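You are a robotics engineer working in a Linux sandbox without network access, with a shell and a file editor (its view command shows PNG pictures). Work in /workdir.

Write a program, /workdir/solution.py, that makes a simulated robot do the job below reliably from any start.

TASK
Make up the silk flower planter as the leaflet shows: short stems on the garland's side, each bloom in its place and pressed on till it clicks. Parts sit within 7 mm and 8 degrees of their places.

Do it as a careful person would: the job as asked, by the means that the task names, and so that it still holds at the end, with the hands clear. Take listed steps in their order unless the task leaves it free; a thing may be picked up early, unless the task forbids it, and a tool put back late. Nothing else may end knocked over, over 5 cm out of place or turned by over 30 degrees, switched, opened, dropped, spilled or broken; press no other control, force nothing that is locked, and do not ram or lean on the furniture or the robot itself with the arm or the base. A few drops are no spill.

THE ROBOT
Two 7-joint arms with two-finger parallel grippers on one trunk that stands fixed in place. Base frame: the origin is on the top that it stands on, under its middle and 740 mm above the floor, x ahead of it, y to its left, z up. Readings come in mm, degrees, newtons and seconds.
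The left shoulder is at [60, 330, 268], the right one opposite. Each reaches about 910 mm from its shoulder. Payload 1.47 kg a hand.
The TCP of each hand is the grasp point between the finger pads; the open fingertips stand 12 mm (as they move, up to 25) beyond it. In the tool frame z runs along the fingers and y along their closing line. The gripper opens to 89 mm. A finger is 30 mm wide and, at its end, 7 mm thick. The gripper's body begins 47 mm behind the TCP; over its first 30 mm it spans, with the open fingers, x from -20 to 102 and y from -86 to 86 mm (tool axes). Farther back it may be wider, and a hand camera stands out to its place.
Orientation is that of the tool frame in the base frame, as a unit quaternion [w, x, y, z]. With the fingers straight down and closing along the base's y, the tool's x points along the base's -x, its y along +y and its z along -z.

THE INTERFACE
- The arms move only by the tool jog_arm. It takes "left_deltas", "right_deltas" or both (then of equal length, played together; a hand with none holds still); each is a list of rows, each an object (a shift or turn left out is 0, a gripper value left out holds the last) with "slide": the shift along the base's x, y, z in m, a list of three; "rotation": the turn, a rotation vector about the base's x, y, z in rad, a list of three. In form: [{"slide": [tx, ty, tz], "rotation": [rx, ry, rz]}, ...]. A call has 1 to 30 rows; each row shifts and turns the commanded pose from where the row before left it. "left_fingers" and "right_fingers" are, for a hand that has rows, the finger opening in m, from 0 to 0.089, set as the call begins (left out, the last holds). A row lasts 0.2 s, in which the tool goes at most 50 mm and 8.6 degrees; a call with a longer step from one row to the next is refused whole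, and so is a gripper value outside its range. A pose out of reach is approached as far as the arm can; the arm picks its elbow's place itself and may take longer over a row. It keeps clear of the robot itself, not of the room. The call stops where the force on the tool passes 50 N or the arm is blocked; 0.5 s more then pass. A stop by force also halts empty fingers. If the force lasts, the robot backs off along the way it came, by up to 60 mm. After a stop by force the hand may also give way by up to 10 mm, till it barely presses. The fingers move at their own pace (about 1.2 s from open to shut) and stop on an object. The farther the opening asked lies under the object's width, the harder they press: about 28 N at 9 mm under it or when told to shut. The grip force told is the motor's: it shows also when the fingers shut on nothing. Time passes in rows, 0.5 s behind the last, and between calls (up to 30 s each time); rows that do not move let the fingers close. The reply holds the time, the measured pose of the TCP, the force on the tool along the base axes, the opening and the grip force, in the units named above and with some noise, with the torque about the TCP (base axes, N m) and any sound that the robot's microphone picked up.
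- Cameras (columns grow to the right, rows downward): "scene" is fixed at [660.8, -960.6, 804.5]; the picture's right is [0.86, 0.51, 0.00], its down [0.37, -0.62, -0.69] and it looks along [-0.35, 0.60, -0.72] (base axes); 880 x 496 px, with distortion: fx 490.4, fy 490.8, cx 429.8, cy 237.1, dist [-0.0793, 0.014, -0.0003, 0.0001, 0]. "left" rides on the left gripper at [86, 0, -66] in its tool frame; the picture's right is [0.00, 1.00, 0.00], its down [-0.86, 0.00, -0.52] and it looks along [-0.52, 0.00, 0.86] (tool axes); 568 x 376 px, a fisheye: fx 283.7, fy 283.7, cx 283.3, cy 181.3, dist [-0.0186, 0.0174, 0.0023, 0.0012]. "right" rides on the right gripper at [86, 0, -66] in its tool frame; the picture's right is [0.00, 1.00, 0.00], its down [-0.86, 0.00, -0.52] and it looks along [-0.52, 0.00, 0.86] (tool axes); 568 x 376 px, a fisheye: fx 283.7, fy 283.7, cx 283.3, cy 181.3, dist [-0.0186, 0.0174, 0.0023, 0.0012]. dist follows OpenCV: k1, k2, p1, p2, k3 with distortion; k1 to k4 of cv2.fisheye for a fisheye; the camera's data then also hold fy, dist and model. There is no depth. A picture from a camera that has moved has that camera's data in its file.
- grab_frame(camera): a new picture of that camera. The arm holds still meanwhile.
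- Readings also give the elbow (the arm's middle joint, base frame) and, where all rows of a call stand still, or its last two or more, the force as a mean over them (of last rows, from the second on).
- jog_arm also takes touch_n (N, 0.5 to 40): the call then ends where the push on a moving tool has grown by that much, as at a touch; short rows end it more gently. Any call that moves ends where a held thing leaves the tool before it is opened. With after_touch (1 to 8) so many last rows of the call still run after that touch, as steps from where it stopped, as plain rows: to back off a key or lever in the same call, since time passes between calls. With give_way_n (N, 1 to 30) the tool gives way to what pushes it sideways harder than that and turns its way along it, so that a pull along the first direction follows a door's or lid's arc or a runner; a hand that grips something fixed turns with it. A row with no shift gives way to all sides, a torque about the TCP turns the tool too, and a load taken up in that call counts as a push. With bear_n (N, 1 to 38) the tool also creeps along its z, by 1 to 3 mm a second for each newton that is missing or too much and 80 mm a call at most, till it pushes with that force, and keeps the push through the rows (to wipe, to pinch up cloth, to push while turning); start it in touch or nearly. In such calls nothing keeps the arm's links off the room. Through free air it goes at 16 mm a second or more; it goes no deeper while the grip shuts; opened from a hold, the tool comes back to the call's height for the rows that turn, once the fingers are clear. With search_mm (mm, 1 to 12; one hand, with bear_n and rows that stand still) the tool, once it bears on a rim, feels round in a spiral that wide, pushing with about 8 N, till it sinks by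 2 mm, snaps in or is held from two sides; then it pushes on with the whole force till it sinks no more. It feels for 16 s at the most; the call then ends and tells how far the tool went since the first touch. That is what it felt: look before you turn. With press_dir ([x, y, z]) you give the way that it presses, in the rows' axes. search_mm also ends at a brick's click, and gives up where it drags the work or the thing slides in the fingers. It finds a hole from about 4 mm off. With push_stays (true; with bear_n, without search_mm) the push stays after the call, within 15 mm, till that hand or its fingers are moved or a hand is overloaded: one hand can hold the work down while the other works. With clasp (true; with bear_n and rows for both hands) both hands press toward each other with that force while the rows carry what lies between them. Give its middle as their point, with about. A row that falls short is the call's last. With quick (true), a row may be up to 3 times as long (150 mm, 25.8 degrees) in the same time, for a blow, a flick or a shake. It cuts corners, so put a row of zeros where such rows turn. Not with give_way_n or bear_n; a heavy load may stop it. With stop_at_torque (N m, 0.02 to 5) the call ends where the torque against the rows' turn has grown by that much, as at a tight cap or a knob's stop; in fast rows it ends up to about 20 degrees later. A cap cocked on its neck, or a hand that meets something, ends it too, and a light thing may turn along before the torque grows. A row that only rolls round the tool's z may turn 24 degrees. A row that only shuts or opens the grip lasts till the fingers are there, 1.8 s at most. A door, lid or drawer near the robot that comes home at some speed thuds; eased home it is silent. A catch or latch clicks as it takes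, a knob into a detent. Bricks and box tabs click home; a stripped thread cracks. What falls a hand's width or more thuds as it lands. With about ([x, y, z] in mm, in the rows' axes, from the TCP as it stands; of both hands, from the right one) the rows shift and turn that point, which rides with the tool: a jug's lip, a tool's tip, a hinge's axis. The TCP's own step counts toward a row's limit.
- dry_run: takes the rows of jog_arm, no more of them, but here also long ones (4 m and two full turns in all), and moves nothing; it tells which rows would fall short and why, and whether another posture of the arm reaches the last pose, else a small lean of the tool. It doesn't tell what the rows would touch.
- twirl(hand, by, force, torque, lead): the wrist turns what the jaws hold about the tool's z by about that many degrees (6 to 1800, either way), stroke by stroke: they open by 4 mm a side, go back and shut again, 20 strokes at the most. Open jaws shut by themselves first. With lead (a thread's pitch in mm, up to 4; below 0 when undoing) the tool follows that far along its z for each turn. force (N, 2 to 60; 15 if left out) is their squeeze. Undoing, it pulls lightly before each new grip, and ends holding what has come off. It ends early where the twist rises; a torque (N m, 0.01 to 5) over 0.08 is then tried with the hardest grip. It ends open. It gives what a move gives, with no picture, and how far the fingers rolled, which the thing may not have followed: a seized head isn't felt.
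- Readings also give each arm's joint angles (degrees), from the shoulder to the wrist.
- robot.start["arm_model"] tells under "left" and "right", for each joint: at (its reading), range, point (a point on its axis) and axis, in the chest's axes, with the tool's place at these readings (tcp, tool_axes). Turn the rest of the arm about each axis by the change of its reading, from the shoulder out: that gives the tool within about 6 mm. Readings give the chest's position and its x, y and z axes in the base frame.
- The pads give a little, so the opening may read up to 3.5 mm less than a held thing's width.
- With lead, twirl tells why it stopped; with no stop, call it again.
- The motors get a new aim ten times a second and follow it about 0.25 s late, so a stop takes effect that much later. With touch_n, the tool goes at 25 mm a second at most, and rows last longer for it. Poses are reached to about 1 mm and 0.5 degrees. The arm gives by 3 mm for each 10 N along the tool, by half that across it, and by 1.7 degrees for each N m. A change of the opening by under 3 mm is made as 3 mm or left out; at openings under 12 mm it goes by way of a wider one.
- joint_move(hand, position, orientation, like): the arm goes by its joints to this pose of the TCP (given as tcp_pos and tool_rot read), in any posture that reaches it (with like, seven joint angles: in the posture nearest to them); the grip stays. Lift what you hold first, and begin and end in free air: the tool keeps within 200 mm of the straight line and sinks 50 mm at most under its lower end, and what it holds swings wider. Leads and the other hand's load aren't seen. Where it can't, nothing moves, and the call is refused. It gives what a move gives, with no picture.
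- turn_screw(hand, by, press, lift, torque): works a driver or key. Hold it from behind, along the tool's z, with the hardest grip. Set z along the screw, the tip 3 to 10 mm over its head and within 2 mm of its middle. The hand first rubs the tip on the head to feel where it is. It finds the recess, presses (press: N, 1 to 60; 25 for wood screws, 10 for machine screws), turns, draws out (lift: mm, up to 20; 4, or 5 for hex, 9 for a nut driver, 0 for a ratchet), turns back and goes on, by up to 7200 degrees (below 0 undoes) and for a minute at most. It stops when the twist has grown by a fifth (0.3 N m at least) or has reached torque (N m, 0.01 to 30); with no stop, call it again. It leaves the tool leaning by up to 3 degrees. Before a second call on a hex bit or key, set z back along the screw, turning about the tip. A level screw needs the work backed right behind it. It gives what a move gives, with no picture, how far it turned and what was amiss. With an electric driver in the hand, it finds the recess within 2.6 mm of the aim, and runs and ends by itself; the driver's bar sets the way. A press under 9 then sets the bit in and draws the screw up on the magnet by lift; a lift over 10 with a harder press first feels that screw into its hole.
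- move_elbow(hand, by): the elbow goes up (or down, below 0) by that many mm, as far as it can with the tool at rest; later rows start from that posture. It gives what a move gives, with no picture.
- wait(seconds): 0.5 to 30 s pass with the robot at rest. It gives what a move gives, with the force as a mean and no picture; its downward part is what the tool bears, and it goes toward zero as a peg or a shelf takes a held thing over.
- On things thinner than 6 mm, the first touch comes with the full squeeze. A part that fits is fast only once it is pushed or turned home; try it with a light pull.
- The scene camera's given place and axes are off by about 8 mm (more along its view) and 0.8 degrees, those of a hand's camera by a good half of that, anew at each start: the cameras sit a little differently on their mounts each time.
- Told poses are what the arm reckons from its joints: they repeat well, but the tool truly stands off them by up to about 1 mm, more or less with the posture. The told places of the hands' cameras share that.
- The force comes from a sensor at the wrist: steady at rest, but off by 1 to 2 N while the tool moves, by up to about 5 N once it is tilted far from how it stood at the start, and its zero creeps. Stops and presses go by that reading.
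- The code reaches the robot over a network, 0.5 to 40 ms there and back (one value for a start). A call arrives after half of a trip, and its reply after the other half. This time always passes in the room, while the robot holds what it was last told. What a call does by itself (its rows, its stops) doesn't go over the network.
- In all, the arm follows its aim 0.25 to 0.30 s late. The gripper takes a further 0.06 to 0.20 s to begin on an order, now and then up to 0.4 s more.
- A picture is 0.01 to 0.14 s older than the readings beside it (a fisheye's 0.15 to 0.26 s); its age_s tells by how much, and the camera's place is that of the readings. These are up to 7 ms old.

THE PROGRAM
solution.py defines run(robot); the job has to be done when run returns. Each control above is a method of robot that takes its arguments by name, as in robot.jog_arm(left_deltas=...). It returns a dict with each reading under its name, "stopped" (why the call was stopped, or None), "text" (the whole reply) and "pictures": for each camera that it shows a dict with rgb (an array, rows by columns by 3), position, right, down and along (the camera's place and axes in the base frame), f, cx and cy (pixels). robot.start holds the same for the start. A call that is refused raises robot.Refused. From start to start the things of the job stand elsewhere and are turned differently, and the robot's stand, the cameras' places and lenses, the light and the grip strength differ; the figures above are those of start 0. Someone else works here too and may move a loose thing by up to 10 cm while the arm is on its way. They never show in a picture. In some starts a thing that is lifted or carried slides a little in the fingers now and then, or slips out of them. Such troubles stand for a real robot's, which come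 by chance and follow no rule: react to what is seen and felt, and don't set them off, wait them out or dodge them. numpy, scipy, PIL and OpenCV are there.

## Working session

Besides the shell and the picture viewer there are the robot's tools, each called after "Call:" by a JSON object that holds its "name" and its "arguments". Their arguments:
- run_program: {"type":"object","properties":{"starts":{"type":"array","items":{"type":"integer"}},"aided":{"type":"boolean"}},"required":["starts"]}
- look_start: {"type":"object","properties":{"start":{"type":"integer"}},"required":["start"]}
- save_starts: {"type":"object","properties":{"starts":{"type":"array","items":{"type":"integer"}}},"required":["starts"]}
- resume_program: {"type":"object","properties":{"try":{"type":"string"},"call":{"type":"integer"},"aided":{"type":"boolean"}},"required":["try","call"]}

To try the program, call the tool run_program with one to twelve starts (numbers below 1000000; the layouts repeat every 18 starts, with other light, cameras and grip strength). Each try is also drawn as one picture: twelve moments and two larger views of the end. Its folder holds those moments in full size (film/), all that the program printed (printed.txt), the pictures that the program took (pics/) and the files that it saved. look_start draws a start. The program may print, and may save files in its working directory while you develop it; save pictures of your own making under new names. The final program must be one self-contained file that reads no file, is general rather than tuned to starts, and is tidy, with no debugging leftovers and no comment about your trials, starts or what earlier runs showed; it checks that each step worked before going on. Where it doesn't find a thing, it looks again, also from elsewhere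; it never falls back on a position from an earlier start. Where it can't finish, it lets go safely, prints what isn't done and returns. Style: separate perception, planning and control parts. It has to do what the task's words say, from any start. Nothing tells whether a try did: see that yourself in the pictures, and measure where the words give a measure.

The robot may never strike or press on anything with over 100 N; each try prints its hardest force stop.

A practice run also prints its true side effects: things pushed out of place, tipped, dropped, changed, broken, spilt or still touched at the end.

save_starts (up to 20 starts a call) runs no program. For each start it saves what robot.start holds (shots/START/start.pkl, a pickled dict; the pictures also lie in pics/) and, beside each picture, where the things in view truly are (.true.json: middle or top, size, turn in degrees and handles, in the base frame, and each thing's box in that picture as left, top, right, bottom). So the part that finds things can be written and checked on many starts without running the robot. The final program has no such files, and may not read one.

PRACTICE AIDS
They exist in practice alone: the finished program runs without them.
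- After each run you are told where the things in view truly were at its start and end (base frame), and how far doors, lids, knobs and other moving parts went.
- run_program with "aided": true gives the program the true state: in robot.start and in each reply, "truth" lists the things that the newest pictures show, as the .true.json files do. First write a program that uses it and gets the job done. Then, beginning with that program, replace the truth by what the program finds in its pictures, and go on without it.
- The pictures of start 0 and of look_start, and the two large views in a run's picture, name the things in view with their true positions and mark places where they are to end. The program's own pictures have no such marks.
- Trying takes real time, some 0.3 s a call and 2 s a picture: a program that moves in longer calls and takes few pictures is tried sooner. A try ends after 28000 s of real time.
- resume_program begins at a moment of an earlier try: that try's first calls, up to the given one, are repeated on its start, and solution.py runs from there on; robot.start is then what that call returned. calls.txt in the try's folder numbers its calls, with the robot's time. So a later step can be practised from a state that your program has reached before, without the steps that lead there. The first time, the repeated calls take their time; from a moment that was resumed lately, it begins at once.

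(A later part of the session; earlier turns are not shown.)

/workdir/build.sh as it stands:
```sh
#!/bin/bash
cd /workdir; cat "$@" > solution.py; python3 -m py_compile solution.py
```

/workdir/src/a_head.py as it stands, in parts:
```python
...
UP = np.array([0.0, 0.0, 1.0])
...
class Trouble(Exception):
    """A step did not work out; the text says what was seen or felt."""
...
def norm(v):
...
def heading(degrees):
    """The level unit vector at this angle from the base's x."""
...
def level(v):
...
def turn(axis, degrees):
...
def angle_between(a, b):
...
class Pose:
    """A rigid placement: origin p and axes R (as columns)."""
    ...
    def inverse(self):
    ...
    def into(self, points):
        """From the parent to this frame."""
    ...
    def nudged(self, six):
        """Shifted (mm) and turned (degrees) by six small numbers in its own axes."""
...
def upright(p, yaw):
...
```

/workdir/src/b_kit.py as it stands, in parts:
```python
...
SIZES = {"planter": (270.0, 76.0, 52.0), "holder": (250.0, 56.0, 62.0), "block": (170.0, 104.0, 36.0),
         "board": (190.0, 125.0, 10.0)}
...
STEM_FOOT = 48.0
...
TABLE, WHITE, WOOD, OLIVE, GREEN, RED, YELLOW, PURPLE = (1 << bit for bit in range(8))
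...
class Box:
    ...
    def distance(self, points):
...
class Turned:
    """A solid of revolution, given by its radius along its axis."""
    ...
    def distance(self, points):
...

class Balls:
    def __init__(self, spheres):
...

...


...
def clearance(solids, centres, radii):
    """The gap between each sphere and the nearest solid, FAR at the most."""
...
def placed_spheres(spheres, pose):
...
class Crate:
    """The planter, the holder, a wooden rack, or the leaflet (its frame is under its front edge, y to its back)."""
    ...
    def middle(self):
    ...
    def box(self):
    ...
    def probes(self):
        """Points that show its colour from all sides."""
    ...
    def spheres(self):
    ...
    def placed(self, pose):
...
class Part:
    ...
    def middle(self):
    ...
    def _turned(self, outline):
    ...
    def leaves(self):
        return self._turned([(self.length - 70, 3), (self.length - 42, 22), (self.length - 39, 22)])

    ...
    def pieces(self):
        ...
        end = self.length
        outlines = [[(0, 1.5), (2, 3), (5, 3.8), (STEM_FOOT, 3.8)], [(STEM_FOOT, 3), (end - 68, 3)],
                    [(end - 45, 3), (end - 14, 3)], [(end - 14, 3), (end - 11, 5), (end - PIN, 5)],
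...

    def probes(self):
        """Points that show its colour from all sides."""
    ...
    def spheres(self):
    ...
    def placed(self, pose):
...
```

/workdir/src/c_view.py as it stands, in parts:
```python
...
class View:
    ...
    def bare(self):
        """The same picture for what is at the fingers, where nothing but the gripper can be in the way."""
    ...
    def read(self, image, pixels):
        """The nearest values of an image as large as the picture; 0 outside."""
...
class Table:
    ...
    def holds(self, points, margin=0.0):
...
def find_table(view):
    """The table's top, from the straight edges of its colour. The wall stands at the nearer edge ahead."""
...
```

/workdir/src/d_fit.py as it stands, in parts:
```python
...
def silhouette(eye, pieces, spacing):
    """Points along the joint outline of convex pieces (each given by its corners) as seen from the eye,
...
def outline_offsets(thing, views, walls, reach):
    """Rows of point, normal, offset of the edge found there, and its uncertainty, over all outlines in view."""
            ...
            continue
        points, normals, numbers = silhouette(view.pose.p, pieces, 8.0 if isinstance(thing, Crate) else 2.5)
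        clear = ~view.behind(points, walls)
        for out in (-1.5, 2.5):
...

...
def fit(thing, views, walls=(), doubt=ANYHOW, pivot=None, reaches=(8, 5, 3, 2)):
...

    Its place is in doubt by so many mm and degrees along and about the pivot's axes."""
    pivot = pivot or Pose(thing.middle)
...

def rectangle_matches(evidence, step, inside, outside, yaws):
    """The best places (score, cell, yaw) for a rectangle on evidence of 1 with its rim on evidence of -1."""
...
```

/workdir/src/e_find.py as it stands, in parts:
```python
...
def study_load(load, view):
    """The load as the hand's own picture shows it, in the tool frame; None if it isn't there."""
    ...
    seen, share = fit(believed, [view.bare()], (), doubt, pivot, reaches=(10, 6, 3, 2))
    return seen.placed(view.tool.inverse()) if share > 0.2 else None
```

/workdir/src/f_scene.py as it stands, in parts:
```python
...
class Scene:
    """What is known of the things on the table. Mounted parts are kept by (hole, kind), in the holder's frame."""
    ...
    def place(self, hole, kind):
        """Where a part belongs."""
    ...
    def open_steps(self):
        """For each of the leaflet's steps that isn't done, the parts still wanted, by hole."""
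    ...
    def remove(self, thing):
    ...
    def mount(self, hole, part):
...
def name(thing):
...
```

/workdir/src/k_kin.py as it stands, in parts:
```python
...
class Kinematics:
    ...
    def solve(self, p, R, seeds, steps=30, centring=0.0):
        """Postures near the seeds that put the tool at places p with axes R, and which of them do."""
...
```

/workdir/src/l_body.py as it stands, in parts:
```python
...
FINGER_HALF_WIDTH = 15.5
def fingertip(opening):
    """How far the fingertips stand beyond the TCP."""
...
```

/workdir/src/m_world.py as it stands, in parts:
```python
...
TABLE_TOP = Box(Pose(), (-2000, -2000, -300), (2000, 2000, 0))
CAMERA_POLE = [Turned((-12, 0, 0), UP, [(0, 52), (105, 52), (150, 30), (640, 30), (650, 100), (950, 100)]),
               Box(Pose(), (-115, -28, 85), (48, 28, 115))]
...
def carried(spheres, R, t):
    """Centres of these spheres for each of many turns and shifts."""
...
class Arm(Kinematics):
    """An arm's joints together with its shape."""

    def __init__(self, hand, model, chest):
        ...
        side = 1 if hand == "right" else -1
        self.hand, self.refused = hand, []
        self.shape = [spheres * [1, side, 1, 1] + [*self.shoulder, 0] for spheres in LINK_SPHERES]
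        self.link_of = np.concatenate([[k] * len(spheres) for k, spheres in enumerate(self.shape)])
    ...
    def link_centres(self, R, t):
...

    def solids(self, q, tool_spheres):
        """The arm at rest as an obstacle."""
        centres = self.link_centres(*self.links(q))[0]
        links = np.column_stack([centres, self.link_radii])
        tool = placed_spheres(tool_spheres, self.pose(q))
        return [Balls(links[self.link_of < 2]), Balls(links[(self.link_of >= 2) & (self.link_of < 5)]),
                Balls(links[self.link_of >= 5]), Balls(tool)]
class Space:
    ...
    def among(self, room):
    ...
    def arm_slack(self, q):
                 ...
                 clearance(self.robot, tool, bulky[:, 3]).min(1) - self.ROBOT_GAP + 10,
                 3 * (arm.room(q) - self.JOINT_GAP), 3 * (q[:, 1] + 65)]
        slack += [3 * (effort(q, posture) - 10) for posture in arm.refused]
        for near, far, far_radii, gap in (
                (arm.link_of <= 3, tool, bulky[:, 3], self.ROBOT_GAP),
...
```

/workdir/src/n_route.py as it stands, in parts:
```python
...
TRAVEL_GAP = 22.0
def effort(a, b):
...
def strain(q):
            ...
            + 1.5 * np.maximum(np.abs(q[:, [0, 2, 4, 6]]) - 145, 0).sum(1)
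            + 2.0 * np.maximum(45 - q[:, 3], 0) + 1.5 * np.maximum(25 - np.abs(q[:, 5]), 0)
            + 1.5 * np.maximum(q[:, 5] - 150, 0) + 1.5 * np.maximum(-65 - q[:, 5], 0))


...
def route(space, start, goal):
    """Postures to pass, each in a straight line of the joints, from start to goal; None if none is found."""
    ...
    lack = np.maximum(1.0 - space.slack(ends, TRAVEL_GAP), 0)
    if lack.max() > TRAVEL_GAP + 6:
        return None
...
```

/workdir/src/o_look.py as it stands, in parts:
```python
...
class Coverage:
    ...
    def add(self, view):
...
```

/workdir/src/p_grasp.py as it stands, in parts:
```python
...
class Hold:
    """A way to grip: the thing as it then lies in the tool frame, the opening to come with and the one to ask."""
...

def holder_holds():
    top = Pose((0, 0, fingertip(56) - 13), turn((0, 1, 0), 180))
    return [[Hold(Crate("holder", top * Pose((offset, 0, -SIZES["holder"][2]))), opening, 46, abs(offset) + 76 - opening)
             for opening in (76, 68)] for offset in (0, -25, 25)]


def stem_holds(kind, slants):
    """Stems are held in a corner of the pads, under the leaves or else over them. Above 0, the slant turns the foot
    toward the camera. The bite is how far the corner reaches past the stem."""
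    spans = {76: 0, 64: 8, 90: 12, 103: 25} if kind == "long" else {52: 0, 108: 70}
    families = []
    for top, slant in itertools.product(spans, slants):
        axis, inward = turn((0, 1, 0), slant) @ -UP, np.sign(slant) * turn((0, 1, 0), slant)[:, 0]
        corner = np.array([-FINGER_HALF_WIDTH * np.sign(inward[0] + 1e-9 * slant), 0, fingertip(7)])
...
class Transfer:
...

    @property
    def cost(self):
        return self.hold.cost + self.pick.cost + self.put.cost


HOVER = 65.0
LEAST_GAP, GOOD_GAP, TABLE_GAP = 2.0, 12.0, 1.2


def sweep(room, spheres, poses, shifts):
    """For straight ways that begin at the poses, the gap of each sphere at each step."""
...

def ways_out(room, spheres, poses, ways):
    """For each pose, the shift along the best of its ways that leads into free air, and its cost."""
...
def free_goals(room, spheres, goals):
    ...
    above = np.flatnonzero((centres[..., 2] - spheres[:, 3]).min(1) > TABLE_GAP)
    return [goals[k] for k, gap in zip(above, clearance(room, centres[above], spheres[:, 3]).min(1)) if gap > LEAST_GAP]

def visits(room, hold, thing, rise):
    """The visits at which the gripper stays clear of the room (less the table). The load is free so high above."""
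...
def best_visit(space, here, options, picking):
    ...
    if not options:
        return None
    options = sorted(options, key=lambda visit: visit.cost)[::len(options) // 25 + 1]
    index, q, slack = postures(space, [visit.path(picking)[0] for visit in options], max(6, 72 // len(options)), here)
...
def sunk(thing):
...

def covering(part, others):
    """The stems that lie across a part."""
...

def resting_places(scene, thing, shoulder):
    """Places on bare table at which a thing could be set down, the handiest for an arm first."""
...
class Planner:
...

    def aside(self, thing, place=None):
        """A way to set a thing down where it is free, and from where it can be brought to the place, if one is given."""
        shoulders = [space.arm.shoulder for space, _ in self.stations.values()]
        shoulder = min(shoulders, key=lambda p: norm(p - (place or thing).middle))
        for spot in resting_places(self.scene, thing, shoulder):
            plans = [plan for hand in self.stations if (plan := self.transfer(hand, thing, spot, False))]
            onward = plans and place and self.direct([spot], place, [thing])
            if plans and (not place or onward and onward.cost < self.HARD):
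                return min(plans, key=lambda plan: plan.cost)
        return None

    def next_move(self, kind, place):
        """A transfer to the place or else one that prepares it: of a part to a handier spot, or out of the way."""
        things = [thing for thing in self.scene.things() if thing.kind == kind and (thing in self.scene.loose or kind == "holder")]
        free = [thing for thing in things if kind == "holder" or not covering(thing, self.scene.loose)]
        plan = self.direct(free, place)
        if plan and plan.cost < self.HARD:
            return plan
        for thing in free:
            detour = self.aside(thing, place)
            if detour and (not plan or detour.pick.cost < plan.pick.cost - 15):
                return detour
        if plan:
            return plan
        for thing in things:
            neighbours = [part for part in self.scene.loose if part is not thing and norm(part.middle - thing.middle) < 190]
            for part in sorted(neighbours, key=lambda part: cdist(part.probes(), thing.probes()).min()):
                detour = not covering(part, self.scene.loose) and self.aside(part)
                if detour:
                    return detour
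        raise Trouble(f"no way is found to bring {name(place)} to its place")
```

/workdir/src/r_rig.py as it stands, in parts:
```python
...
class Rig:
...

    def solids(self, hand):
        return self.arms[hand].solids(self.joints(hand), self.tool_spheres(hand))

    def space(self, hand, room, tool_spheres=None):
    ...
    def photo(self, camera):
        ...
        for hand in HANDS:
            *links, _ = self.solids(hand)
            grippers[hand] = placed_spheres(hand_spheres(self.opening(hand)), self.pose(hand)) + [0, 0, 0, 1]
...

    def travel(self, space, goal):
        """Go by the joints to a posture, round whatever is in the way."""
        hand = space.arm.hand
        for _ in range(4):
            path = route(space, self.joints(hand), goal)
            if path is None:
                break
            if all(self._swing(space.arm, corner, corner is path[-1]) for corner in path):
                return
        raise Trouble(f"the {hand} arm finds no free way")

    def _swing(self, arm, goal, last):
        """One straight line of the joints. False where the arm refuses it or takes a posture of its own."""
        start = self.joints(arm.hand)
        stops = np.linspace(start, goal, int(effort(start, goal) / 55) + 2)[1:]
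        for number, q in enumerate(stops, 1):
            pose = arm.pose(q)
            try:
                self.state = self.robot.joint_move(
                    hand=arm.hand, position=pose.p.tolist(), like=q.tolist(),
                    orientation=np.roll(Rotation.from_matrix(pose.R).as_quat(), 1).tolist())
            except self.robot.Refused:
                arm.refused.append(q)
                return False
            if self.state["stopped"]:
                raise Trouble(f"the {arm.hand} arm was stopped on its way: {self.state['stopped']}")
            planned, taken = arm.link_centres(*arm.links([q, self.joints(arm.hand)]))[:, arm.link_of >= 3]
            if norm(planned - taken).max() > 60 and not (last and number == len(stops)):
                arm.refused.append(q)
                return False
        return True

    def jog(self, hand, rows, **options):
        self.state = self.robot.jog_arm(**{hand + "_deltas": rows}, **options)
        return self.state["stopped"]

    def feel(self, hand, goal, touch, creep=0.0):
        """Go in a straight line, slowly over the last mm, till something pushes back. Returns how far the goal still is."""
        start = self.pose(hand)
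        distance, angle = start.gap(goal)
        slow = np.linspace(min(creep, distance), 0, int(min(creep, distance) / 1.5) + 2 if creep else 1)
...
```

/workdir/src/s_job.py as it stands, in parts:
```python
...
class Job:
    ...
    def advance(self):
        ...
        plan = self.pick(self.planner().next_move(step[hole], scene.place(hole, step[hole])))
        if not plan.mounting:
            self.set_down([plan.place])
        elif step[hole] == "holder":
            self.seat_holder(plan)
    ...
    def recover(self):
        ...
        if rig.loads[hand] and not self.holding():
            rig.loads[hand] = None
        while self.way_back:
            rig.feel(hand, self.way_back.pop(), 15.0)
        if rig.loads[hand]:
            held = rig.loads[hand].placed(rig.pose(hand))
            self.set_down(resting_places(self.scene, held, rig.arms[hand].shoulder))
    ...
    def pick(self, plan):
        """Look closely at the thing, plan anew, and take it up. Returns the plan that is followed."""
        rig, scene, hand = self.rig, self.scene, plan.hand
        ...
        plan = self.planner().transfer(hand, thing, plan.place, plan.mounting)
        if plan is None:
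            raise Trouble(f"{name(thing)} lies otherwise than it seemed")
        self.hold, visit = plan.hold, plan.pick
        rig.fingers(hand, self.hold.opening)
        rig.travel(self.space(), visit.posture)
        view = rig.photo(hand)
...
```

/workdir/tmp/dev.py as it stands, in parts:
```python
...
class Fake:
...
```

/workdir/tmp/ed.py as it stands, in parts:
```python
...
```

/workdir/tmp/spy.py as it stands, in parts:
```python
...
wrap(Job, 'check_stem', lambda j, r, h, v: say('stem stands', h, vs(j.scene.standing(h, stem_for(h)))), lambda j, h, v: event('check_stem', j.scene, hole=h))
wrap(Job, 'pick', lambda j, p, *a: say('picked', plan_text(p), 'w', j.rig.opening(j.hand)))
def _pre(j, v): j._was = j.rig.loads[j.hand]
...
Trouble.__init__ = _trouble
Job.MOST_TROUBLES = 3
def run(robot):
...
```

View /workdir/tmp/a.png

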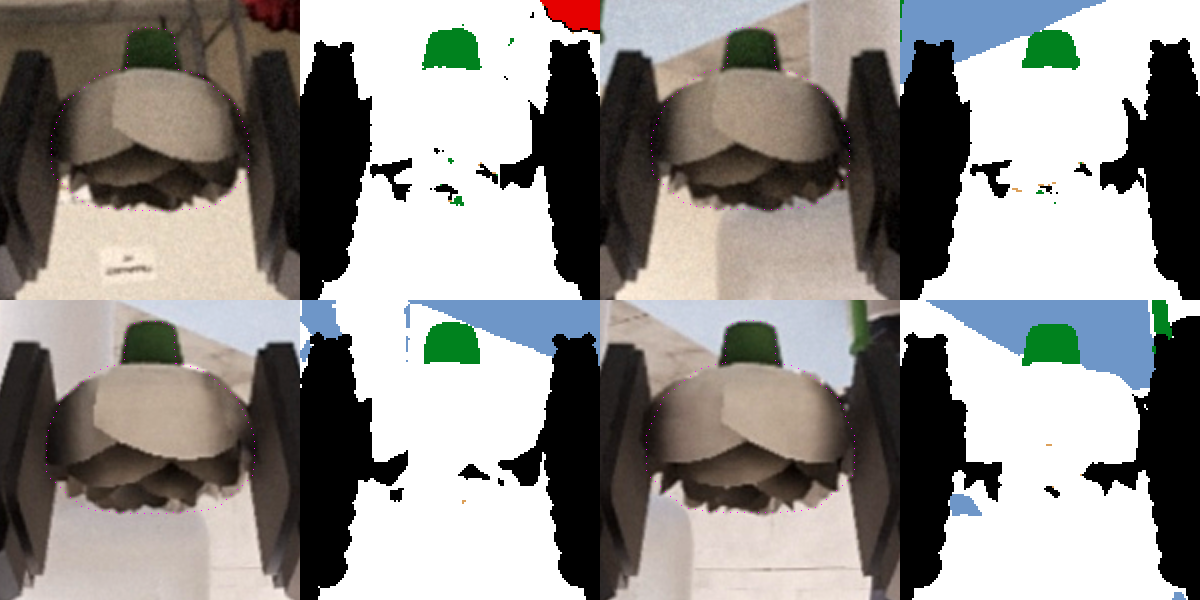

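```bash
cd /workdir && cp -r src src_bak2 && cat > tmp/e.py <<'EOF'
exec(open('/workdir/tmp/ed.py').read())
# --- in-hand fit
Ed('d_').rep("""        points, normals, numbers = silhouette(view.pose.p, pieces, 8.0 if isinstance(thing, Crate) else 2.5)
""","""        spacing = 8.0 if isinstance(thing, Crate) else min(norm(thing.middle - view.pose.p) / 75, 2.5)
        points, normals, numbers = silhouette(view.pose.p, pieces, spacing)
""")
Ed('e_').rep("return seen.placed(view.tool.inverse()) if share > 0.2 else None","return seen.placed(view.tool.inverse()) if share > 0.13 else None")
# --- joint limits
Ed('m_').rep("""    \"\"\"An arm's joints together with its shape.\"\"\"
""","""    \"\"\"An arm's joints together with its shape. It doesn't lean far back, nor straighten its elbow or wrist.\"\"\"
    LEAST = (-180, -72, -180, 33, -180, 6, -180)
""").rep("""        self.hand, self.refused = hand, []
""","""        self.hand, self.low = hand, np.maximum(self.low, self.LEAST)
""").rep("""                 3 * (arm.room(q) - self.JOINT_GAP), 3 * (q[:, 1] + 65)]
        slack += [3 * (effort(q, posture) - 10) for posture in arm.refused]
""","""                 3 * (arm.room(q) - self.JOINT_GAP)]
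""").rep("""    def solids(self, q, tool_spheres):
        \"\"\"The arm at rest as an obstacle.\"\"\"
        centres = self.link_centres(*self.links(q))[0]
        links = np.column_stack([centres, self.link_radii])
        tool = placed_spheres(tool_spheres, self.pose(q))
""","""    def solids(self, q, tool_spheres, berth=0.0):
        \"\"\"The arm at rest as an obstacle, from its foot out; all but the foot is thicker by the berth.\"\"\"
        centres = self.link_centres(*self.links(q))[0]
        links = np.column_stack([centres, self.link_radii + berth * (self.link_of >= 2)])
        tool = placed_spheres(tool_spheres, self.pose(q)) + [0, 0, 0, berth]
""")
Ed('n_').rep("""            + 2.0 * np.maximum(45 - q[:, 3], 0) + 1.5 * np.maximum(25 - np.abs(q[:, 5]), 0)
            + 1.5 * np.maximum(q[:, 5] - 150, 0) + 1.5 * np.maximum(-65 - q[:, 5], 0))
""","""            + 2.0 * np.maximum(55 - q[:, 3], 0) + 1.5 * np.maximum(np.abs(q[:, 5] - 90) - 60, 0))
""").rep("    if lack.max() > TRAVEL_GAP + 6:","    if lack[1] > TRAVEL_GAP + 6:")
Ed('r_').rep("""    def solids(self, hand):
        return self.arms[hand].solids(self.joints(hand), self.tool_spheres(hand))
""","""    def solids(self, hand, berth=25.0):
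        return self.arms[hand].solids(self.joints(hand), self.tool_spheres(hand), berth)
""").rep("*links, _ = self.solids(hand)","*links, _ = self.solids(hand, berth=0)").between("    def travel(self","    def jog(self",'''    def travel(self, space, goal):
        """Go by the joints to a posture, round whatever is in the way."""
        hand = space.arm.hand
        for _ in range(4):
            path = route(space, self.joints(hand), goal)
            if path is None:
                break
            if all(self._swing(space.arm, corner, corner is path[-1]) for corner in path):
                return
        raise Trouble(f"the {hand} arm finds no free way")

    def _swing(self, arm, goal, last):
        """One straight line of the joints, in steps that the arm accepts. False if it takes a posture of its own."""
        start = self.joints(arm.hand)
        stops = list(np.linspace(goal, start, int(effort(start, goal) / 55) + 2)[:-1])
        while stops:
            q = stops[-1]
            if not self._joint_move(arm, q):
                if effort(start, q) > 8:
                    stops.append((start + q) / 2)
                    continue
                self.glide(arm.hand, arm.pose(q))
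            start = stops.pop()
            planned, taken = arm.link_centres(*arm.links([q, self.joints(arm.hand)]))[:, arm.link_of >= 3]
            if norm(planned - taken).max() > 60 and (stops or not last):
                return False
        return True

    def _joint_move(self, arm, q):
        pose = arm.pose(q)
        try:
            self.state = self.robot.joint_move(
                hand=arm.hand, position=pose.p.tolist(), like=q.tolist(),
                orientation=np.roll(Rotation.from_matrix(pose.R).as_quat(), 1).tolist())
        except self.robot.Refused:
            return False
        if self.state["stopped"]:
            raise Trouble(f"the {arm.hand} arm was stopped on its way: {self.state['stopped']}")
        return True

''')
# --- soft leaves
Ed('b_').rep('''class Balls:''','''class Foliage(Turned):
    """Where a stem's leaves may be. They fill little of it."""


class Balls:''').rep("""        return self._turned([(self.length - 70, 3), (self.length - 42, 22), (self.length - 39, 22)])""",
"""        return Foliage(self.foot, self.axis, [(self.length - 70, 3), (self.length - 42, 22), (self.length - 39, 22)])""")
Ed('p_').between("def sweep(room","def ways_out",'''def grasp_gaps(room, centres, radii):
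    """Like clearance, but foliage counts as a tight fit even some way into it."""
    leaves = clearance([solid for solid in room if isinstance(solid, Foliage)], centres, radii)
    rest = clearance([solid for solid in room if not isinstance(solid, Foliage)], centres, radii)
    return np.minimum(rest, np.maximum(leaves, TIGHT_GAP + 0.25 * (leaves - TIGHT_GAP)))


def sweep(room, spheres, poses, shifts):
    """For straight ways that begin at the poses, the gap of each sphere at each step."""
    centres = carried(spheres, np.array([pose.R for pose in poses]), np.array([pose.p for pose in poses]))
    return grasp_gaps(room, centres + np.multiply.outer(np.linspace(0, 1, 6), shifts)[:, :, None], spheres[:, 3])


def tightness(gaps):
    """The cost of sweeps; infinite where they come too near."""
    each = gaps.min(0)
    least = each.min(1)
    costs = 1.5 * norm(np.maximum(GOOD_GAP - each, 0)) + 25 * np.maximum(TIGHT_GAP - least, 0)
    return np.where(least > LEAST_GAP, costs, np.inf)


''').rep("LEAST_GAP, GOOD_GAP, TABLE_GAP = 2.0, 12.0, 1.2","LEAST_GAP, TIGHT_GAP, GOOD_GAP, TABLE_GAP = 1.0, 3.0, 12.0, 1.2"
).rep("zip(above, clearance(room, centres[above], spheres[:, 3]).min(1))","zip(above, grasp_gaps(room, centres[above], spheres[:, 3]).min(1))"
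).rep("        if plan and plan.cost < self.HARD:\n","        if plan and (plan.cost < self.HARD or plan.hold.cost + plan.pick.cost < self.EASY):\n")
EOF
python3 tmp/e.py && cat > tmp/p2.py <<'EOF'
exec(open('/workdir/tmp/dev.py').read()); exec(open('/workdir/tmp/lay.py').read().split("if __name")[0])
SG=int(os.environ.get('SG',1))
def things(T):
    out={}; parts=[]; cols=['red','yellow','white','red','purple','yellow']
    for t in T:
        c=np.array(t['centre'],float); n=t['name']
        if 'leaflet' in n: out['leaflet']=Crate('leaflet',upright(level(c),t['yaw'])*Pose((0,-96,0)))
        elif n.endswith(' stem'):
            p=tpart(t)
            if t['tilt']>45:
                amb=t['tilt'] in ((86,69,91,93) if p.kind=='long' else (83,69,91)); y=t['yaw']+amb*(145 if t['tilt']==69 else SG*88); tl=np.radians(t['tilt']-0.5)
                p.axis=heading(y)*np.sin(tl)+UP*np.cos(tl); p.foot=c+UP*(1.5 if amb else 4)-p.axis*p.length/2
            parts.append(p)
        elif n=='silk bloom': p=tpart(t); p.kind=cols.pop(); parts.append(p)
        else: k=n.split()[-1]; out[k]=Crate(k,upright(level(c),t['yaw']))
    return out,parts
def setup(k):
    global shown
    st=pickle.load(open(f'/workdir/shots/{k}/start.pkl','rb')); fk=Fake(st['arm_model'],st); fk.state=st; fk.pic=st['pictures']['scene']; fk.Refused=KeyError
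    job=Job(fk); rig=job.rig; feet=[Turned(level(a.shoulder),UP,[(0,75),(300,75)]) for a in rig.arms.values()]
    sc=job.scene=Scene(find_table(rig.photo('scene')),CAMERA_POLE+feet); sc.crates,sc.loose=things(truth(k)); job.surveyed=True
    shown=lambda views,points,*a,**k: np.full((1,*points.shape[:-1]),TABLE,np.uint8)
    return job,rig,sc
if __name__=='__main__':
  for k in map(int,sys.argv[1:] or range(18)):
    job,rig,sc=setup(k); out=[]; t0=time.time()
    for _ in range(22):
        if not sc.open_steps(): break
        step=sc.open_steps()[0]; shoulder=rig.arms[job.nearest_hand()].shoulder
        hole=max(step,key=lambda h:norm(sc.place(h,step[h]).middle-shoulder)); place=sc.place(hole,step[hole])
        try: p=job.planner().next_move(step[hole],place)
        except Trouble as e: out.append(f'FAIL {step[hole]} '+str([x.middle.round() for x in sc.loose if x.kind==step[hole]])); sc.mount(hole,place); sc.remove([x for x in sc.loose if x.kind==step[hole]][0]); continue
        far='' if p.hand==job.nearest_hand() else '*'
        out.append(f"{'' if p.mounting else 'STAGE-'}{p.thing.kind[0]}{far}{p.cost:.0f}"+(f"({p.hold.cost:.0f},{p.pick.cost:.0f},{p.put.cost:.0f})" if p.cost>110 else ''))
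        sc.remove(p.thing)
        if p.mounting and hole is not None: sc.mount(hole,place)
        else: sc.add(p.place)
    print(k,' '.join(out),f'{time.time()-t0:.0f}s',flush=True)
EOF
export OMP_NUM_THREADS=1 OPENBLAS_NUM_THREADS=1; (python3 tmp/p2.py 0 1 2 3 4 5 6 7 8 > tmp/o1.txt 2>&1 &  python3 tmp/p2.py 9 10 11 12 13 14 15 16 17 > tmp/o2.txt 2>&1; wait); cat tmp/o1.txt tmp/o2.txt
```

```text
0 h24 l39 l45 l*94 s87 s104 s*84 r20 w17 r17 y22 p99 y*86 36s
1 h43 l55 l60 l*86 s58 s77 s88 r28 w20 r15 y66 p139(19,13,107) y33 34s
2 h24 l30 l45 STAGE-s*37 STAGE-s*24 STAGE-s*27 STAGE-s*24 STAGE-s*27 STAGE-s*24 STAGE-s*27 STAGE-s*24 STAGE-s*27 STAGE-s*24 STAGE-s*27 STAGE-s*24 STAGE-s*27 STAGE-s*24 STAGE-s*27 STAGE-s*24 STAGE-s*26 STAGE-s*24 STAGE-s*26 208s
3 h22 l36 l54 STAGE-l65 l*59 s73 s81 s84 r18 w21 r20 y25 p80 y*94 51s
4 h23 l47 l52 l52 s66 s61 s87 r19 w20 r17 y22 p84 y*89 20s
5 h21 l28 l98 l123(60,54,9) s45 s78 s82 r13 w11 r61 y24 p78 y*87 38s
6 h50 l35 l67 l55 s51 s127(70,43,14) s*104 r17 w12 r17 y71 p71 y25 36s
7 h25 l75 l36 l45 s49 s70 s*74 r23 w31 r19 y24 p77 y*83 27s
8 h36 l37 l78 l36 s63 s57 s141(70,60,10) r24 w42 r18 y68 p79 y31 22s
9 STAGE-h12 STAGE-p16 STAGE-r13 h50 l36 l79 l40 s85 s89 STAGE-s*48 s80 r23 w20 r17 y67 p62 y24 55s
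10 h21 l31 l38 l142(44,89,10) s48 s82 s71 r18 w14 r19 y22 p81 y*83 21s
11 h22 l52 l84 l71 s92 s95 s146(70,65,11) r13 w13 r41 y73 p78 y30 38s
12 h20 l30 l61 l49 s50 s99 s108 r15 w16 r15 y21 p80 y*94 25s
13 h21 l61 l53 STAGE-l*59 l70 s83 s89 s81 r19 w15 r17 y65 p80 y31 41s
14 h23 l42 l75 STAGE-l*69 l72 s82 s103 s88 r18 w29 r19 y17 p69 y65 47s
15 h20 l68 l54 l94 s50 s75 s143(70,37,36) r19 w23 r30 y22 p96 y*81 25s
16 h20 l30 l63 STAGE-s48 l30 s70 s55 s75 r16 w19 r17 y22 p85 y*84 21s
17 h21 l75 l56 l42 s51 s65 s182(30,34,117) r21 w17 r18 y22 p103 y*76 24s
```

```bash
cd /workdir && grep -h "load \|picked" runs/018_start[0139]/log.txt | grep -A2 "picked.*\(long\|short\)" | grep -v "^--" | sed 's/err mid.*lean/lean/; s/\[[-0-9. ]*\] -> \[[-0-9. ]*\] mount True//' | cut -c1-110; cat > tmp/q.py <<'EOF'
exec(open('/workdir/tmp/dev.py').read())
ims=[]
R_=Run('018_start1')
for n in (299,305):
    v=R_.view(R_.at(n)); b=v.bare(); ld=v.load.placed(v.tool); new=study_load(v.load,v).placed(v.tool)
    ims+=[overlay(v,[ld],2)[100:,400:760],overlay(v,[new],2)[100:,400:760]]
mont(ims,4)
EOF
python3 tmp/q.py
```

```text
[129  196s c 18] picked right long  cost 12+15+9 open 26 w 5.9
[136  204s c 18] load dfoot [-0.4  1.1 -1. ] dang 0.5 | lean 39.8/39
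[141  211s c 18] load dfoot [ 0.   0.  -0.3] dang 0.2 | lean 0.2/0
[167  255s c 25] picked right long  cost 12+8+10 open 26 w 5.9
[175  265s c 25] load dfoot [ 0.4  0.4 -0.8] dang 0.6 | lean 40.1/39
[180  272s c 26] load dfoot [ 0.4  0.2 -1. ] dang 0.7 | lean 0.7/1
[210  323s c 34] picked right long  cost 27+59+13 open 26 w 5.9
[219  335s c 35] load dfoot [ 0.2  0.8 -0.5] dang 0.5 | lean 50.0/49
[224  342s c 35] load dfoot [-0.1  0.  -0.1] dang 0.1 | lean 0.3/1
[254  392s c 41] picked right short  cost 0+33+40 open 26 w 7.9
[264  411s c 43] load dfoot [ 0.6 -0.6 -0.1] dang 0.5 | lean 77.7/77
[324  505s c 54] picked right short  cost 0+15+36 open 26 w 7.9
[333  515s c 54] load dfoot [-0.1 -0.5 -0.6] dang 0.4 | lean 40.2/40
[337  523s c 54] load dfoot [ 0.3 -0.1  0.3] dang 0.4 | lean 0.4/1
[364  563s c 59] picked right short  cost 70+4+14 open 26 w 5.9
[371  571s c 59] load dfoot [ 0.8  0.2 -1.5] dang 0.9 | lean 40.7/41
[375  579s c 59] load dfoot [ 0.1  0.3 -0.9] dang 0.4 | lean 0.5/1
[403  630s c 65] picked left short  cost 10+5+61 open 26 w 7.9
[413  647s c 66] load dfoot [ 0.3  0.7 -0.9] dang 1.0 | lean 78.7/78
[128  188s c 22] picked right holder  cost 0+2+15 open 76 w 55.9
[181  283s c 31] picked right long  cost 12+27+9 open 26 w 6.0
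[188  291s c 31] load dfoot [-0.8 -0.2  0. ] dang 0.5 | lean 39.4/40
[193  298s c 32] load dfoot [-0.4 -0.1  0.8] dang 0.6 | lean 0.6/1
[221  349s c 43] picked right long  cost 22+57+12 open 26 w 6.0
[231  365s c 44] load dfoot [-0.5 -0.5  0.5] dang 0.5 | lean 82.4/83
[291  472s c 62] picked right long  cost 47+10+13 open 26 w 6.0
[299  482s c 62] load dfoot [ 1.7  0.1 -3.7] dang 2.9 | lean 61.9/59
[305  493s c 63] load dfoot [-1.   0.3  0.8] dang 0.8 | lean 81.7/79
[363  588s c 75] picked right long  cost 17+15+7 open 26 w 6.0
[370  596s c 76] load dfoot [0.7 1.1 0.1] dang 0.7 | lean 39.8/39
[375  603s c 76] load dfoot [-1.3 -0.1  1. ] dang 1.1 | lean 1.2/1
[401  646s c 82] picked right long  cost 51+5+38 open 26 w 7.1
[410  656s c 82] load dfoot [ 0.  -0.7 -0.1] dang 0.8 | lean 46.9/47
[415  663s c 82] load dfoot [-0.8 -0.1 -0.1] dang 0.6 | lean 0.4/0
[443  707s c 85] picked right short  cost 0+7+42 open 26 w 8.0
[452  716s c 86] load dfoot [ 0.2  0.3 -0.2] dang 0.5 | lean 40.4/40
[457  723s c 86] load dfoot [-0.5 -0.  -0.6] dang 0.3 | lean 0.2/1
[485  766s c 89] picked right short  cost 0+10+50 open 26 w 8.0
[494  775s c 90] load dfoot [ 0.2 -0.5 -0.4] dang 0.6 | lean 40.2/39
[499  782s c 90] load dfoot [-0.2 -0.1 -0.2] dang 0.3 | lean 0.5/1
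[526  820s c 92] picked right short  cost 70+3+5 open 26 w 6.0
[534  827s c 93] load dfoot [ 0.1  0.2 -0.7] dang 0.4 | lean 40.1/39
[538  833s c 93] load dfoot [-0.8 -0.1  1.8] dang 1.1 | lean 1.4/1
[133  219s c 26] picked left long  cost 12+35+12 open 26 w 6.0
[140  227s c 26] load dfoot [ 0.9  0.4 -0.8] dang 0.6 | lean 40.6/40
[145  234s c 26] load dfoot [-0.4 -0.1  0.3] dang 0.4 | lean 0.5/1
[173  288s c 33] picked left long  cost 12+20+8 open 26 w 6.0
[181  299s c 33] load dfoot [ 1.  -0.5 -0.6] dang 0.9 | lean 40.1/39
[185  305s c 33] load dfoot [-0.4  0.3 -1.1] dang 0.3 | lean 0.4/1
[211  349s c 41] picked left long [734.7 300.7  10.1] -> [605.3 266.5  14.7] mount False cost 34+2+5 open 26 w
[217  359s c 41] load dfoot [ 3.3  0.  -2.9] dang 2.4 | lean 84.8/83
[234  392s c 43] picked left long  cost 17+14+7 open 26 w 6.0
[242  402s c 44] load dfoot [0.3 0.9 0. ] dang 0.4 | lean 40.2/40
[247  409s c 44] load dfoot [-0.5  0.5  0.9] dang 0.7 | lean 0.9/1
[276  461s c 47] picked left short  cost 0+33+37 open 26 w 8.0
[285  471s c 47] load dfoot [ 0.4 -0.9  0. ] dang 1.1 | lean 39.7/40
[290  479s c 48] load dfoot [ 0.1  0.2 -0.3] dang 1.3 | lean 1.5/1
[320  523s c 51] picked left short  cost 10+13+51 open 26 w 8.0
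[328  531s c 51] load dfoot [ 0.6 -0.6 -0.2] dang 0.8 | lean 37.9/37
[332  537s c 51] load dfoot [0.2 0.2 0.2] dang 0.2 | lean 0.4/1
[360  580s c 54] picked left short  cost 10+15+50 open 26 w 8.0
[368  588s c 55] load dfoot [-0.3  0.6 -0.5] dang 0.6 | lean 38.3/38
[372  594s c 55] load dfoot [ 0.1  0.4 -0.7] dang 1.5 | lean 1.7/0
[215  336s c 32] picked right long  cost 12+9+7 open 26 w 6.0
[222  345s c 33] load dfoot [-0.4 -0.8  0.1] dang 0.4 | lean 39.3/39
[227  352s c 33] load dfoot [-0.3  0.4 -0.3] dang 0.2 | lean 0.5/0
[254  397s c 38] picked right long  cost 17+26+9 open 26 w 6.0
[263  408s c 38] load dfoot [-0.6 -1.9  0.2] dang 0.8 | lean 39.1/40
[268  416s c 38] load dfoot [ 0.5  0.1 -0.4] dang 0.6 | lean 0.6/1
```

View /workdir/tmp/a.png

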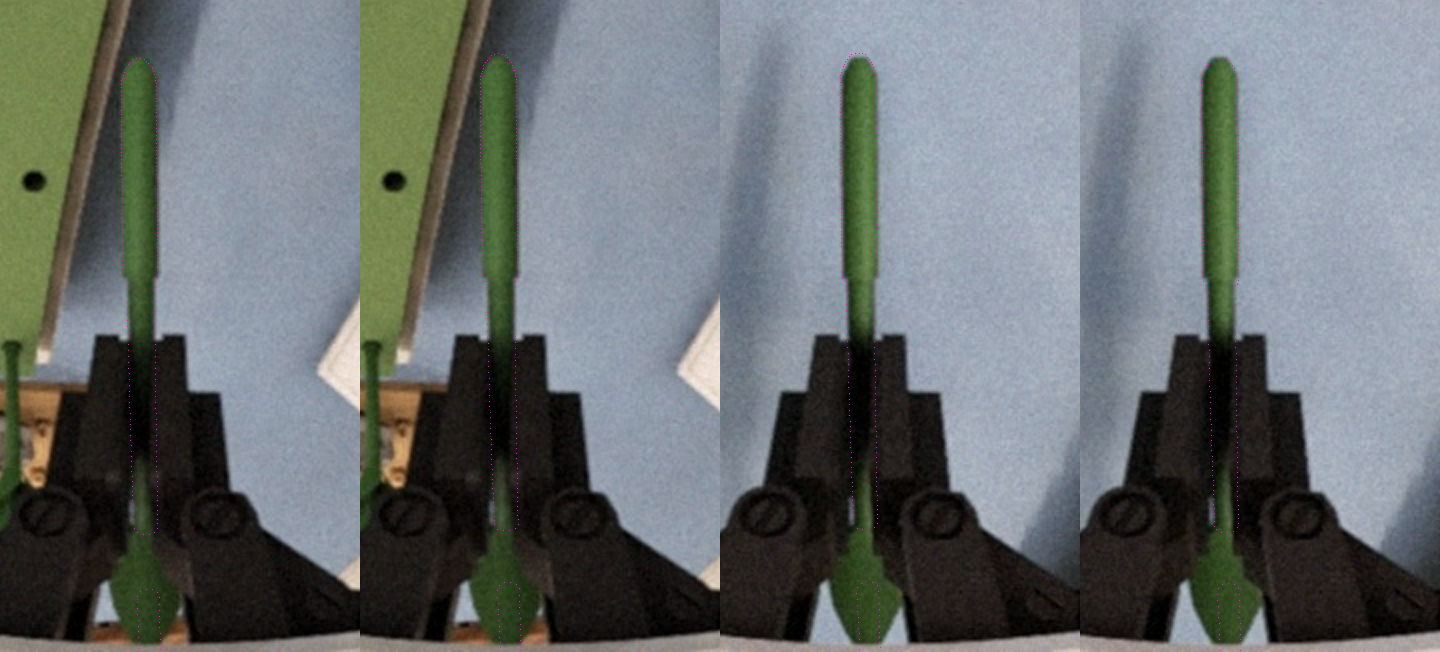

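```bash
cd /workdir && cat > tmp/e.py <<'EOF'
exec(open('/workdir/tmp/ed.py').read())
Ed('d_').between("    Its place is in doubt by so many mm","def rectangle_matches",'''    Its place is in doubt by so many mm and degrees along and about the pivot's axes. Blur may make it look
    thicker or thinner all round, which is fitted along with them."""
    pivot = pivot or Pose(thing.middle)
    prior = np.diag(1.0 / np.square([*doubt, 0.3]))
    moved, share = np.zeros(7), 0.0
    for reach in reaches:
        now = pivot.nudged(moved[:6])
        rows = outline_offsets(thing.placed(now * pivot.inverse()), views, walls, reach)
        found = rows[np.isfinite(rows[:, 6])]
        if len(found) < 12:
            return thing, 0.0
        points, normals, offsets, sigma = found[:, :3], found[:, 3:6], found[:, 6] - moved[6], found[:, 7]
        J = np.column_stack([normals @ pivot.R, np.radians(np.cross(points - now.p, normals) @ pivot.R), np.ones(len(found))])
        step = np.zeros(7)
        for tolerance in (reach / 2, reach / 3, reach / 5, reach / 8):
            weights = 0.2 / sigma ** 2 / (1 + ((offsets - J @ step) / np.maximum(1.5 * sigma, tolerance)) ** 2)
            step = np.linalg.solve(J.T * weights @ J + prior, J.T @ (weights * offsets) - prior @ moved)
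        moved += step
        share = (np.abs(offsets - J @ step + moved[6] - np.clip(moved[6], -0.5, 0.5)) < 2.5 * sigma).sum() / (len(rows) + 10)
    return thing.placed(pivot.nudged(moved[:6]) * pivot.inverse()), share


''')
Ed('b_').rep("(5, 3.8), (STEM_FOOT, 3.8)]","(5, 4), (STEM_FOOT, 4)]")
EOF
python3 tmp/e.py && cat > tmp/t12.py <<'EOF'
exec(open('/workdir/tmp/dev.py').read())
# in-hand fits from the nominal belief at pick
for r in sys.argv[1:]:
  for d in sorted(glob.glob('/workdir/runs/'+r)):
    R_=Run(os.path.basename(d)); last=None; out=[]
    for k,l in enumerate(R_.L):
        if not l['load'] or l['load'][0]=='holder': last=None; continue
        if last is None: last=undump(l['load']); first=last; out.append(f"\n {last.kind:6s} slant {angle_between(last.axis,-UP):.0f}:")
        v=R_.view(k); new=study_load(first,v)
        T=[tpart(t) for t in v.truth or [] if t['name'].endswith('stem' if first.is_stem else 'bloom')]
        w=first.placed(v.tool); t=min(T,key=lambda t:norm(t.middle-w.middle)) if T else None
        if new is None: out.append('NONE'); continue
        side=np.cross(first.axis,[0,1,0]); dv=new.foot-first.foot
        out.append(f"[ax {dv@first.axis:4.1f} y {dv[1]:4.1f} n {dv@side:4.1f} dl {new.placed(v.tool).lean-t.lean if t else 0:4.1f}]")
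    print(d,' '.join(out))
EOF
python3 tmp/t12.py 018_start1 018_start3
```

```text
/workdir/runs/018_start1 
 long   slant 45: [ax  0.2 y -0.2 n -1.0 dl -0.4] [ax  1.1 y -0.2 n  0.6 dl  0.3] [ax  0.4 y -0.3 n -0.8 dl -0.6] 
 long   slant 55: [ax  0.3 y -0.4 n  0.4 dl  0.4] 
 long   slant 65: [ax -0.1 y  0.0 n  0.2 dl  0.3] [ax -0.6 y -0.1 n  1.4 dl  1.1] [ax -0.0 y  0.3 n  0.4 dl  0.9] 
 long   slant 45: [ax -0.5 y  1.4 n  1.0 dl  0.4] [ax -0.8 y  1.1 n  0.8 dl  1.1] [ax -0.1 y  1.0 n -1.0 dl  0.2] 
 long   slant 65: [ax  0.6 y -0.8 n -0.9 dl -0.8] [ax -0.1 y -0.8 n  0.5 dl  0.9] [ax  0.3 y -0.8 n  0.6 dl  1.3] 
 short  slant 45: [ax -0.2 y  0.2 n  0.6 dl  1.5] [ax -0.1 y  0.3 n  0.3 dl  0.4] [ax  0.3 y  0.3 n  0.3 dl -0.6] 
 short  slant 45: [ax -0.2 y -0.3 n  0.6 dl  1.7] [ax  0.1 y -0.5 n  0.3 dl  1.0] [ax -0.1 y -0.6 n  0.1 dl -0.7] 
 short  slant 45: [ax -0.1 y  0.6 n -1.1 dl -0.0] [ax -0.9 y  0.1 n -0.4 dl  0.5] [ax -0.1 y  0.1 n -0.5 dl -0.0] 
 red    slant 30: [ax  0.3 y -0.4 n -0.3 dl -0.4] [ax  0.1 y -0.0 n  0.1 dl -0.5] [ax  0.2 y -0.3 n -0.3 dl -0.6] 
 white  slant 30: [ax  0.4 y  0.0 n -0.1 dl -0.4] [ax  0.4 y  0.2 n  0.1 dl  0.9] [ax  0.7 y  0.0 n -0.1 dl -0.7] [ax  0.7 y  0.0 n -0.3 dl -0.6]
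/workdir/runs/018_start3 
 long   slant 45: [ax -0.6 y  0.3 n  1.4 dl  0.8] [ax  0.4 y  0.4 n  1.6 dl  1.2] [ax  0.3 y  0.3 n  1.4 dl -0.6] 
 long   slant 45: [ax -0.9 y -0.3 n  0.2 dl  0.5] [ax -1.2 y -0.5 n -0.1 dl  0.3] [ax -0.1 y -0.2 n  0.7 dl -0.4] 
 long   slant 90: [ax -0.6 y  0.0 n -0.9 dl  0.2] 
 long   slant 45: [ax -0.7 y  1.1 n -1.1 dl  0.1] [ax -0.7 y  0.9 n -0.3 dl -0.1] [ax -1.0 y  1.4 n -1.4 dl  0.3] 
 short  slant 45: [ax -0.4 y -0.7 n  0.4 dl  0.7] [ax -0.5 y -0.7 n  0.0 dl -0.2] [ax -0.6 y -0.7 n -0.3 dl  0.3] 
 short  slant 55: [ax -0.3 y -0.4 n  0.6 dl  1.8] [ax -0.4 y -0.6 n  0.1 dl  0.5] [ax -0.9 y -0.4 n -0.4 dl  0.3] 
 short  slant 55: [ax  0.5 y  0.8 n  0.1 dl  0.5] [ax  0.5 y  0.7 n  0.1 dl  0.1] [ax  0.7 y  0.9 n -0.4 dl  0.8] 
 red    slant 30: [ax -0.1 y -0.2 n  0.2 dl -0.6] [ax -0.2 y -0.2 n  0.0 dl -0.8] [ax  0.0 y -0.0 n -0.2 dl -0.7] 
 white  slant 30: [ax  0.4 y  0.6 n  0.1 dl -0.7] [ax  0.7 y  0.7 n  0.0 dl  1.7] [ax  0.6 y  0.3 n -0.1 dl -0.3] [ax  1.1 y  0.4 n  0.3 dl  0.1] 
 white  slant 30: [ax  0.1 y  0.3 n  0.3 dl -0.6] [ax  0.2 y  0.1 n  0.4 dl -0.0] [ax  0.5 y -0.1 n  0.2 dl  0.5] 
 red    slant 30: [ax -0.0 y -0.3 n  0.1 dl -0.8] [ax  0.2 y -0.4 n -0.1 dl -0.8] [ax -0.0 y -0.7 n -0.2 dl -0.5] 
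 yellow slant 30: [ax  0.1 y  0.3 n -0.1 dl -1.2] [ax  0.2 y  0.2 n  0.1 dl -0.6] [ax  0.1 y -0.1 n  0.0 dl -0.2] 
 purple slant 37: [ax  0.4 y  0.2 n -0.7 dl -0.0] [ax  0.5 y  0.6 n -0.6 dl  0.5] [ax  0.5 y -0.2 n -0.8 dl  0.9]
```

```bash
cd /workdir && cat > tmp/e.py <<'EOF'
exec(open('/workdir/tmp/ed.py').read())
e=Ed('p_')
e.between("def holder_holds","def stem_holds",'''def holder_holds():
    """The holder hangs by the middle of its top edges, with the tool upright or slanted along it."""
    families = []
    for slant in (0, -13, 13, -25, 25):
        axes = turn((0, 1, 0), slant + 180)
        corner = np.array([-FINGER_HALF_WIDTH * np.sign(axes[0, 2] * abs(slant)), 0, fingertip(56)])
        top = Pose(corner * [0.3, 1, 1] + (13.5 + 0.7 * corner[0] * axes[0, 2]) * axes[:, 2], axes)
        holder = Crate("holder", top * Pose(-SIZES["holder"][2] * UP))
        families.append([Hold(holder, opening, 46, abs(slant) + 76 - opening) for opening in (76, 68)])
    return families


''')
e.between("    def aside(self","ZZZ" and "",'''    def aside(self, thing, place=None):
        """A way to set a thing down where it is free, and from where it can be brought to the place, if one is given."""
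        shoulders = [space.arm.shoulder for space, _ in self.stations.values()]
        shoulder = min(shoulders, key=lambda p: norm(p - (place or thing).middle))
        for spot in resting_places(self.scene, thing, shoulder):
            plans = [plan for hand in self.stations if (plan := self.transfer(hand, thing, spot, False))]
            onward = plans and place and self.direct([spot], place, [thing])
            if plans and (not place or onward and onward.grip_cost < self.EASY):
                return min(plans, key=lambda plan: plan.cost)
        return None

    def can_take(self, thing, without=()):
        room = self.scene.room([thing, *without])
        for family in holds(thing.kind, False):
            options = visits(room, family[-1], thing, sunk(thing) + 14)
            if any(best_visit(space.among(room + [TABLE_TOP]), here, options, picking=True) for space, here in self.stations.values()):
                return True
        return False

    def blockers(self, thing):
        """The parts that keep a thing from being taken, the worst first."""
        gaps = {part: cdist(part.probes(), thing.probes()).min() for part in self.scene.loose if part is not thing}
        near = [part for part in sorted(gaps, key=gaps.get)[:3] if gaps[part] < 120]
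        if self.can_take(thing) or not self.can_take(thing, near):
            return []
        return sorted(near, key=lambda part: not self.can_take(thing, [part]))

    def next_move(self, kind, place):
        """A transfer to the place or else one that prepares it: of a part to a handier spot, or out of the way."""
        loose = self.scene.loose
        things = [self.scene.holder] if kind == "holder" else [part for part in loose if part.kind == kind]
        free = [thing for thing in things if not covering(thing, loose)]
        plan = self.direct(free, place)
        if plan and (plan.cost < self.HARD or plan.grip_cost < self.EASY):
            return plan
        for thing in free:
            detour = self.aside(thing, place)
            if detour and (not plan or detour.pick.cost < plan.pick.cost - 15):
                return detour
        if plan:
            return plan
        for thing in things:
            for part in covering(thing, loose) or self.blockers(thing):
                detour = not covering(part, loose) and self.aside(part)
                if detour:
                    return detour
        raise Trouble(f"no way is found to bring {name(place)} to its place")


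''')
e.rep('''    @property
    def cost(self):
        return self.hold.cost + self.pick.cost + self.put.cost
''','''    @property
    def grip_cost(self):
        return self.hold.cost + self.pick.cost

    @property
    def cost(self):
        return self.grip_cost + self.put.cost
''')
e.between("def covering(","def resting_places",'''def covering(thing, parts):
    """The stems that lie across a thing."""
    if thing.kind == "holder":
        return [part for part in parts if thing.box.distance(part.probes() - 12 * UP).min() < 0]
    line = thing.at(np.linspace(0, thing.length, 40))
    above = []
    for stem in parts:
        if stem is not thing and stem.is_stem:
            points = stem.at(np.linspace(0, stem.length, 60))
            over = (cdist(level(line), level(points)) < (5 if thing.is_stem else 18)) & (points[:, 2] > line[:, 2:] + 2)
            above += [stem] * bool(over.any())
    return above


''')
e=Ed('s_')
e.rep('''        if not plan.mounting:
            self.set_down([plan.place])
''','''        if plan is None:
            return
        if not plan.mounting:
            self.set_down([plan.place])
''').rep('''Returns the plan that is followed."""''','''Returns the plan that is followed, if one is left."""''').rep('''            raise Trouble(f"{name(thing)} lies otherwise than it seemed")
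''','''            return None
''').rep('''            rig.loads[hand] = None
        while self.way_back:
            rig.feel(hand, self.way_back.pop(), 15.0)
''','''            rig.loads[hand] = None
            rig.fingers(hand, self.hold.opening)
        while self.way_back:
            rig.feel(hand, self.way_back.pop(), 15.0)
''')
Ed('tmp/spy.py').rep("say('picked', plan_text(p),","say('picked', p and plan_text(p),").rep("Job.MOST_TROUBLES = 3","Job.MOST_TROUBLES = 4")
EOF
python3 tmp/e.py && export OMP_NUM_THREADS=1 OPENBLAS_NUM_THREADS=1; (python3 tmp/p2.py 2 6 > tmp/o1.txt 2>&1 &  python3 tmp/p2.py 9 1 8 > tmp/o2.txt 2>&1; wait); cat tmp/o1.txt tmp/o2.txt; python3 - <<'EOF'
exec(open('/workdir/tmp/dev.py').read())
for f in holder_holds():
    h=f[0].load; c=np.array([[x,0,fingertip(56)] for x in(-15.5,15.5)]); print(h.pose.into(c)-[0,0,62])
EOF
```

```text
2 h28 l29 l46 FAIL long [array([ 287., -103.,   10.])] s53 s64 s102 r17 w19 r20 y27 p79 y142(12,7,123) 29s
6 h53 l35 l66 l54 s50 s128(70,44,13) s*105 r18 w13 r17 y69 p74 y26 32s
9 h36 l38 l77 l39 s85 s91 STAGE-s*48 s86 r18 w19 r22 y68 p59 y23 28s
1 h47 l56 l59 l*88 s57 s78 s88 r28 w19 r16 y66 p140(19,12,109) y33 36s
8 h40 l37 l78 l38 s61 s56 s144(70,64,10) r23 w44 r19 y68 p76 y31 21s
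[[ 15.5   0.  -13.5]
 [-15.5   0.  -13.5]]
[[ 10.57   0.   -13.5 ]
 [-19.63   0.    -6.53]]
[[ 19.63   0.    -6.53]
 [-10.57   0.   -13.5 ]]
[[  9.83   0.   -13.5 ]
 [-18.26   0.    -0.4 ]]
[[ 18.26   0.    -0.4 ]
 [ -9.83   0.   -13.5 ]]
```

```bash
cd /workdir && ./build.sh src/*.py tmp/spy.py
```

```text
(no output)
```

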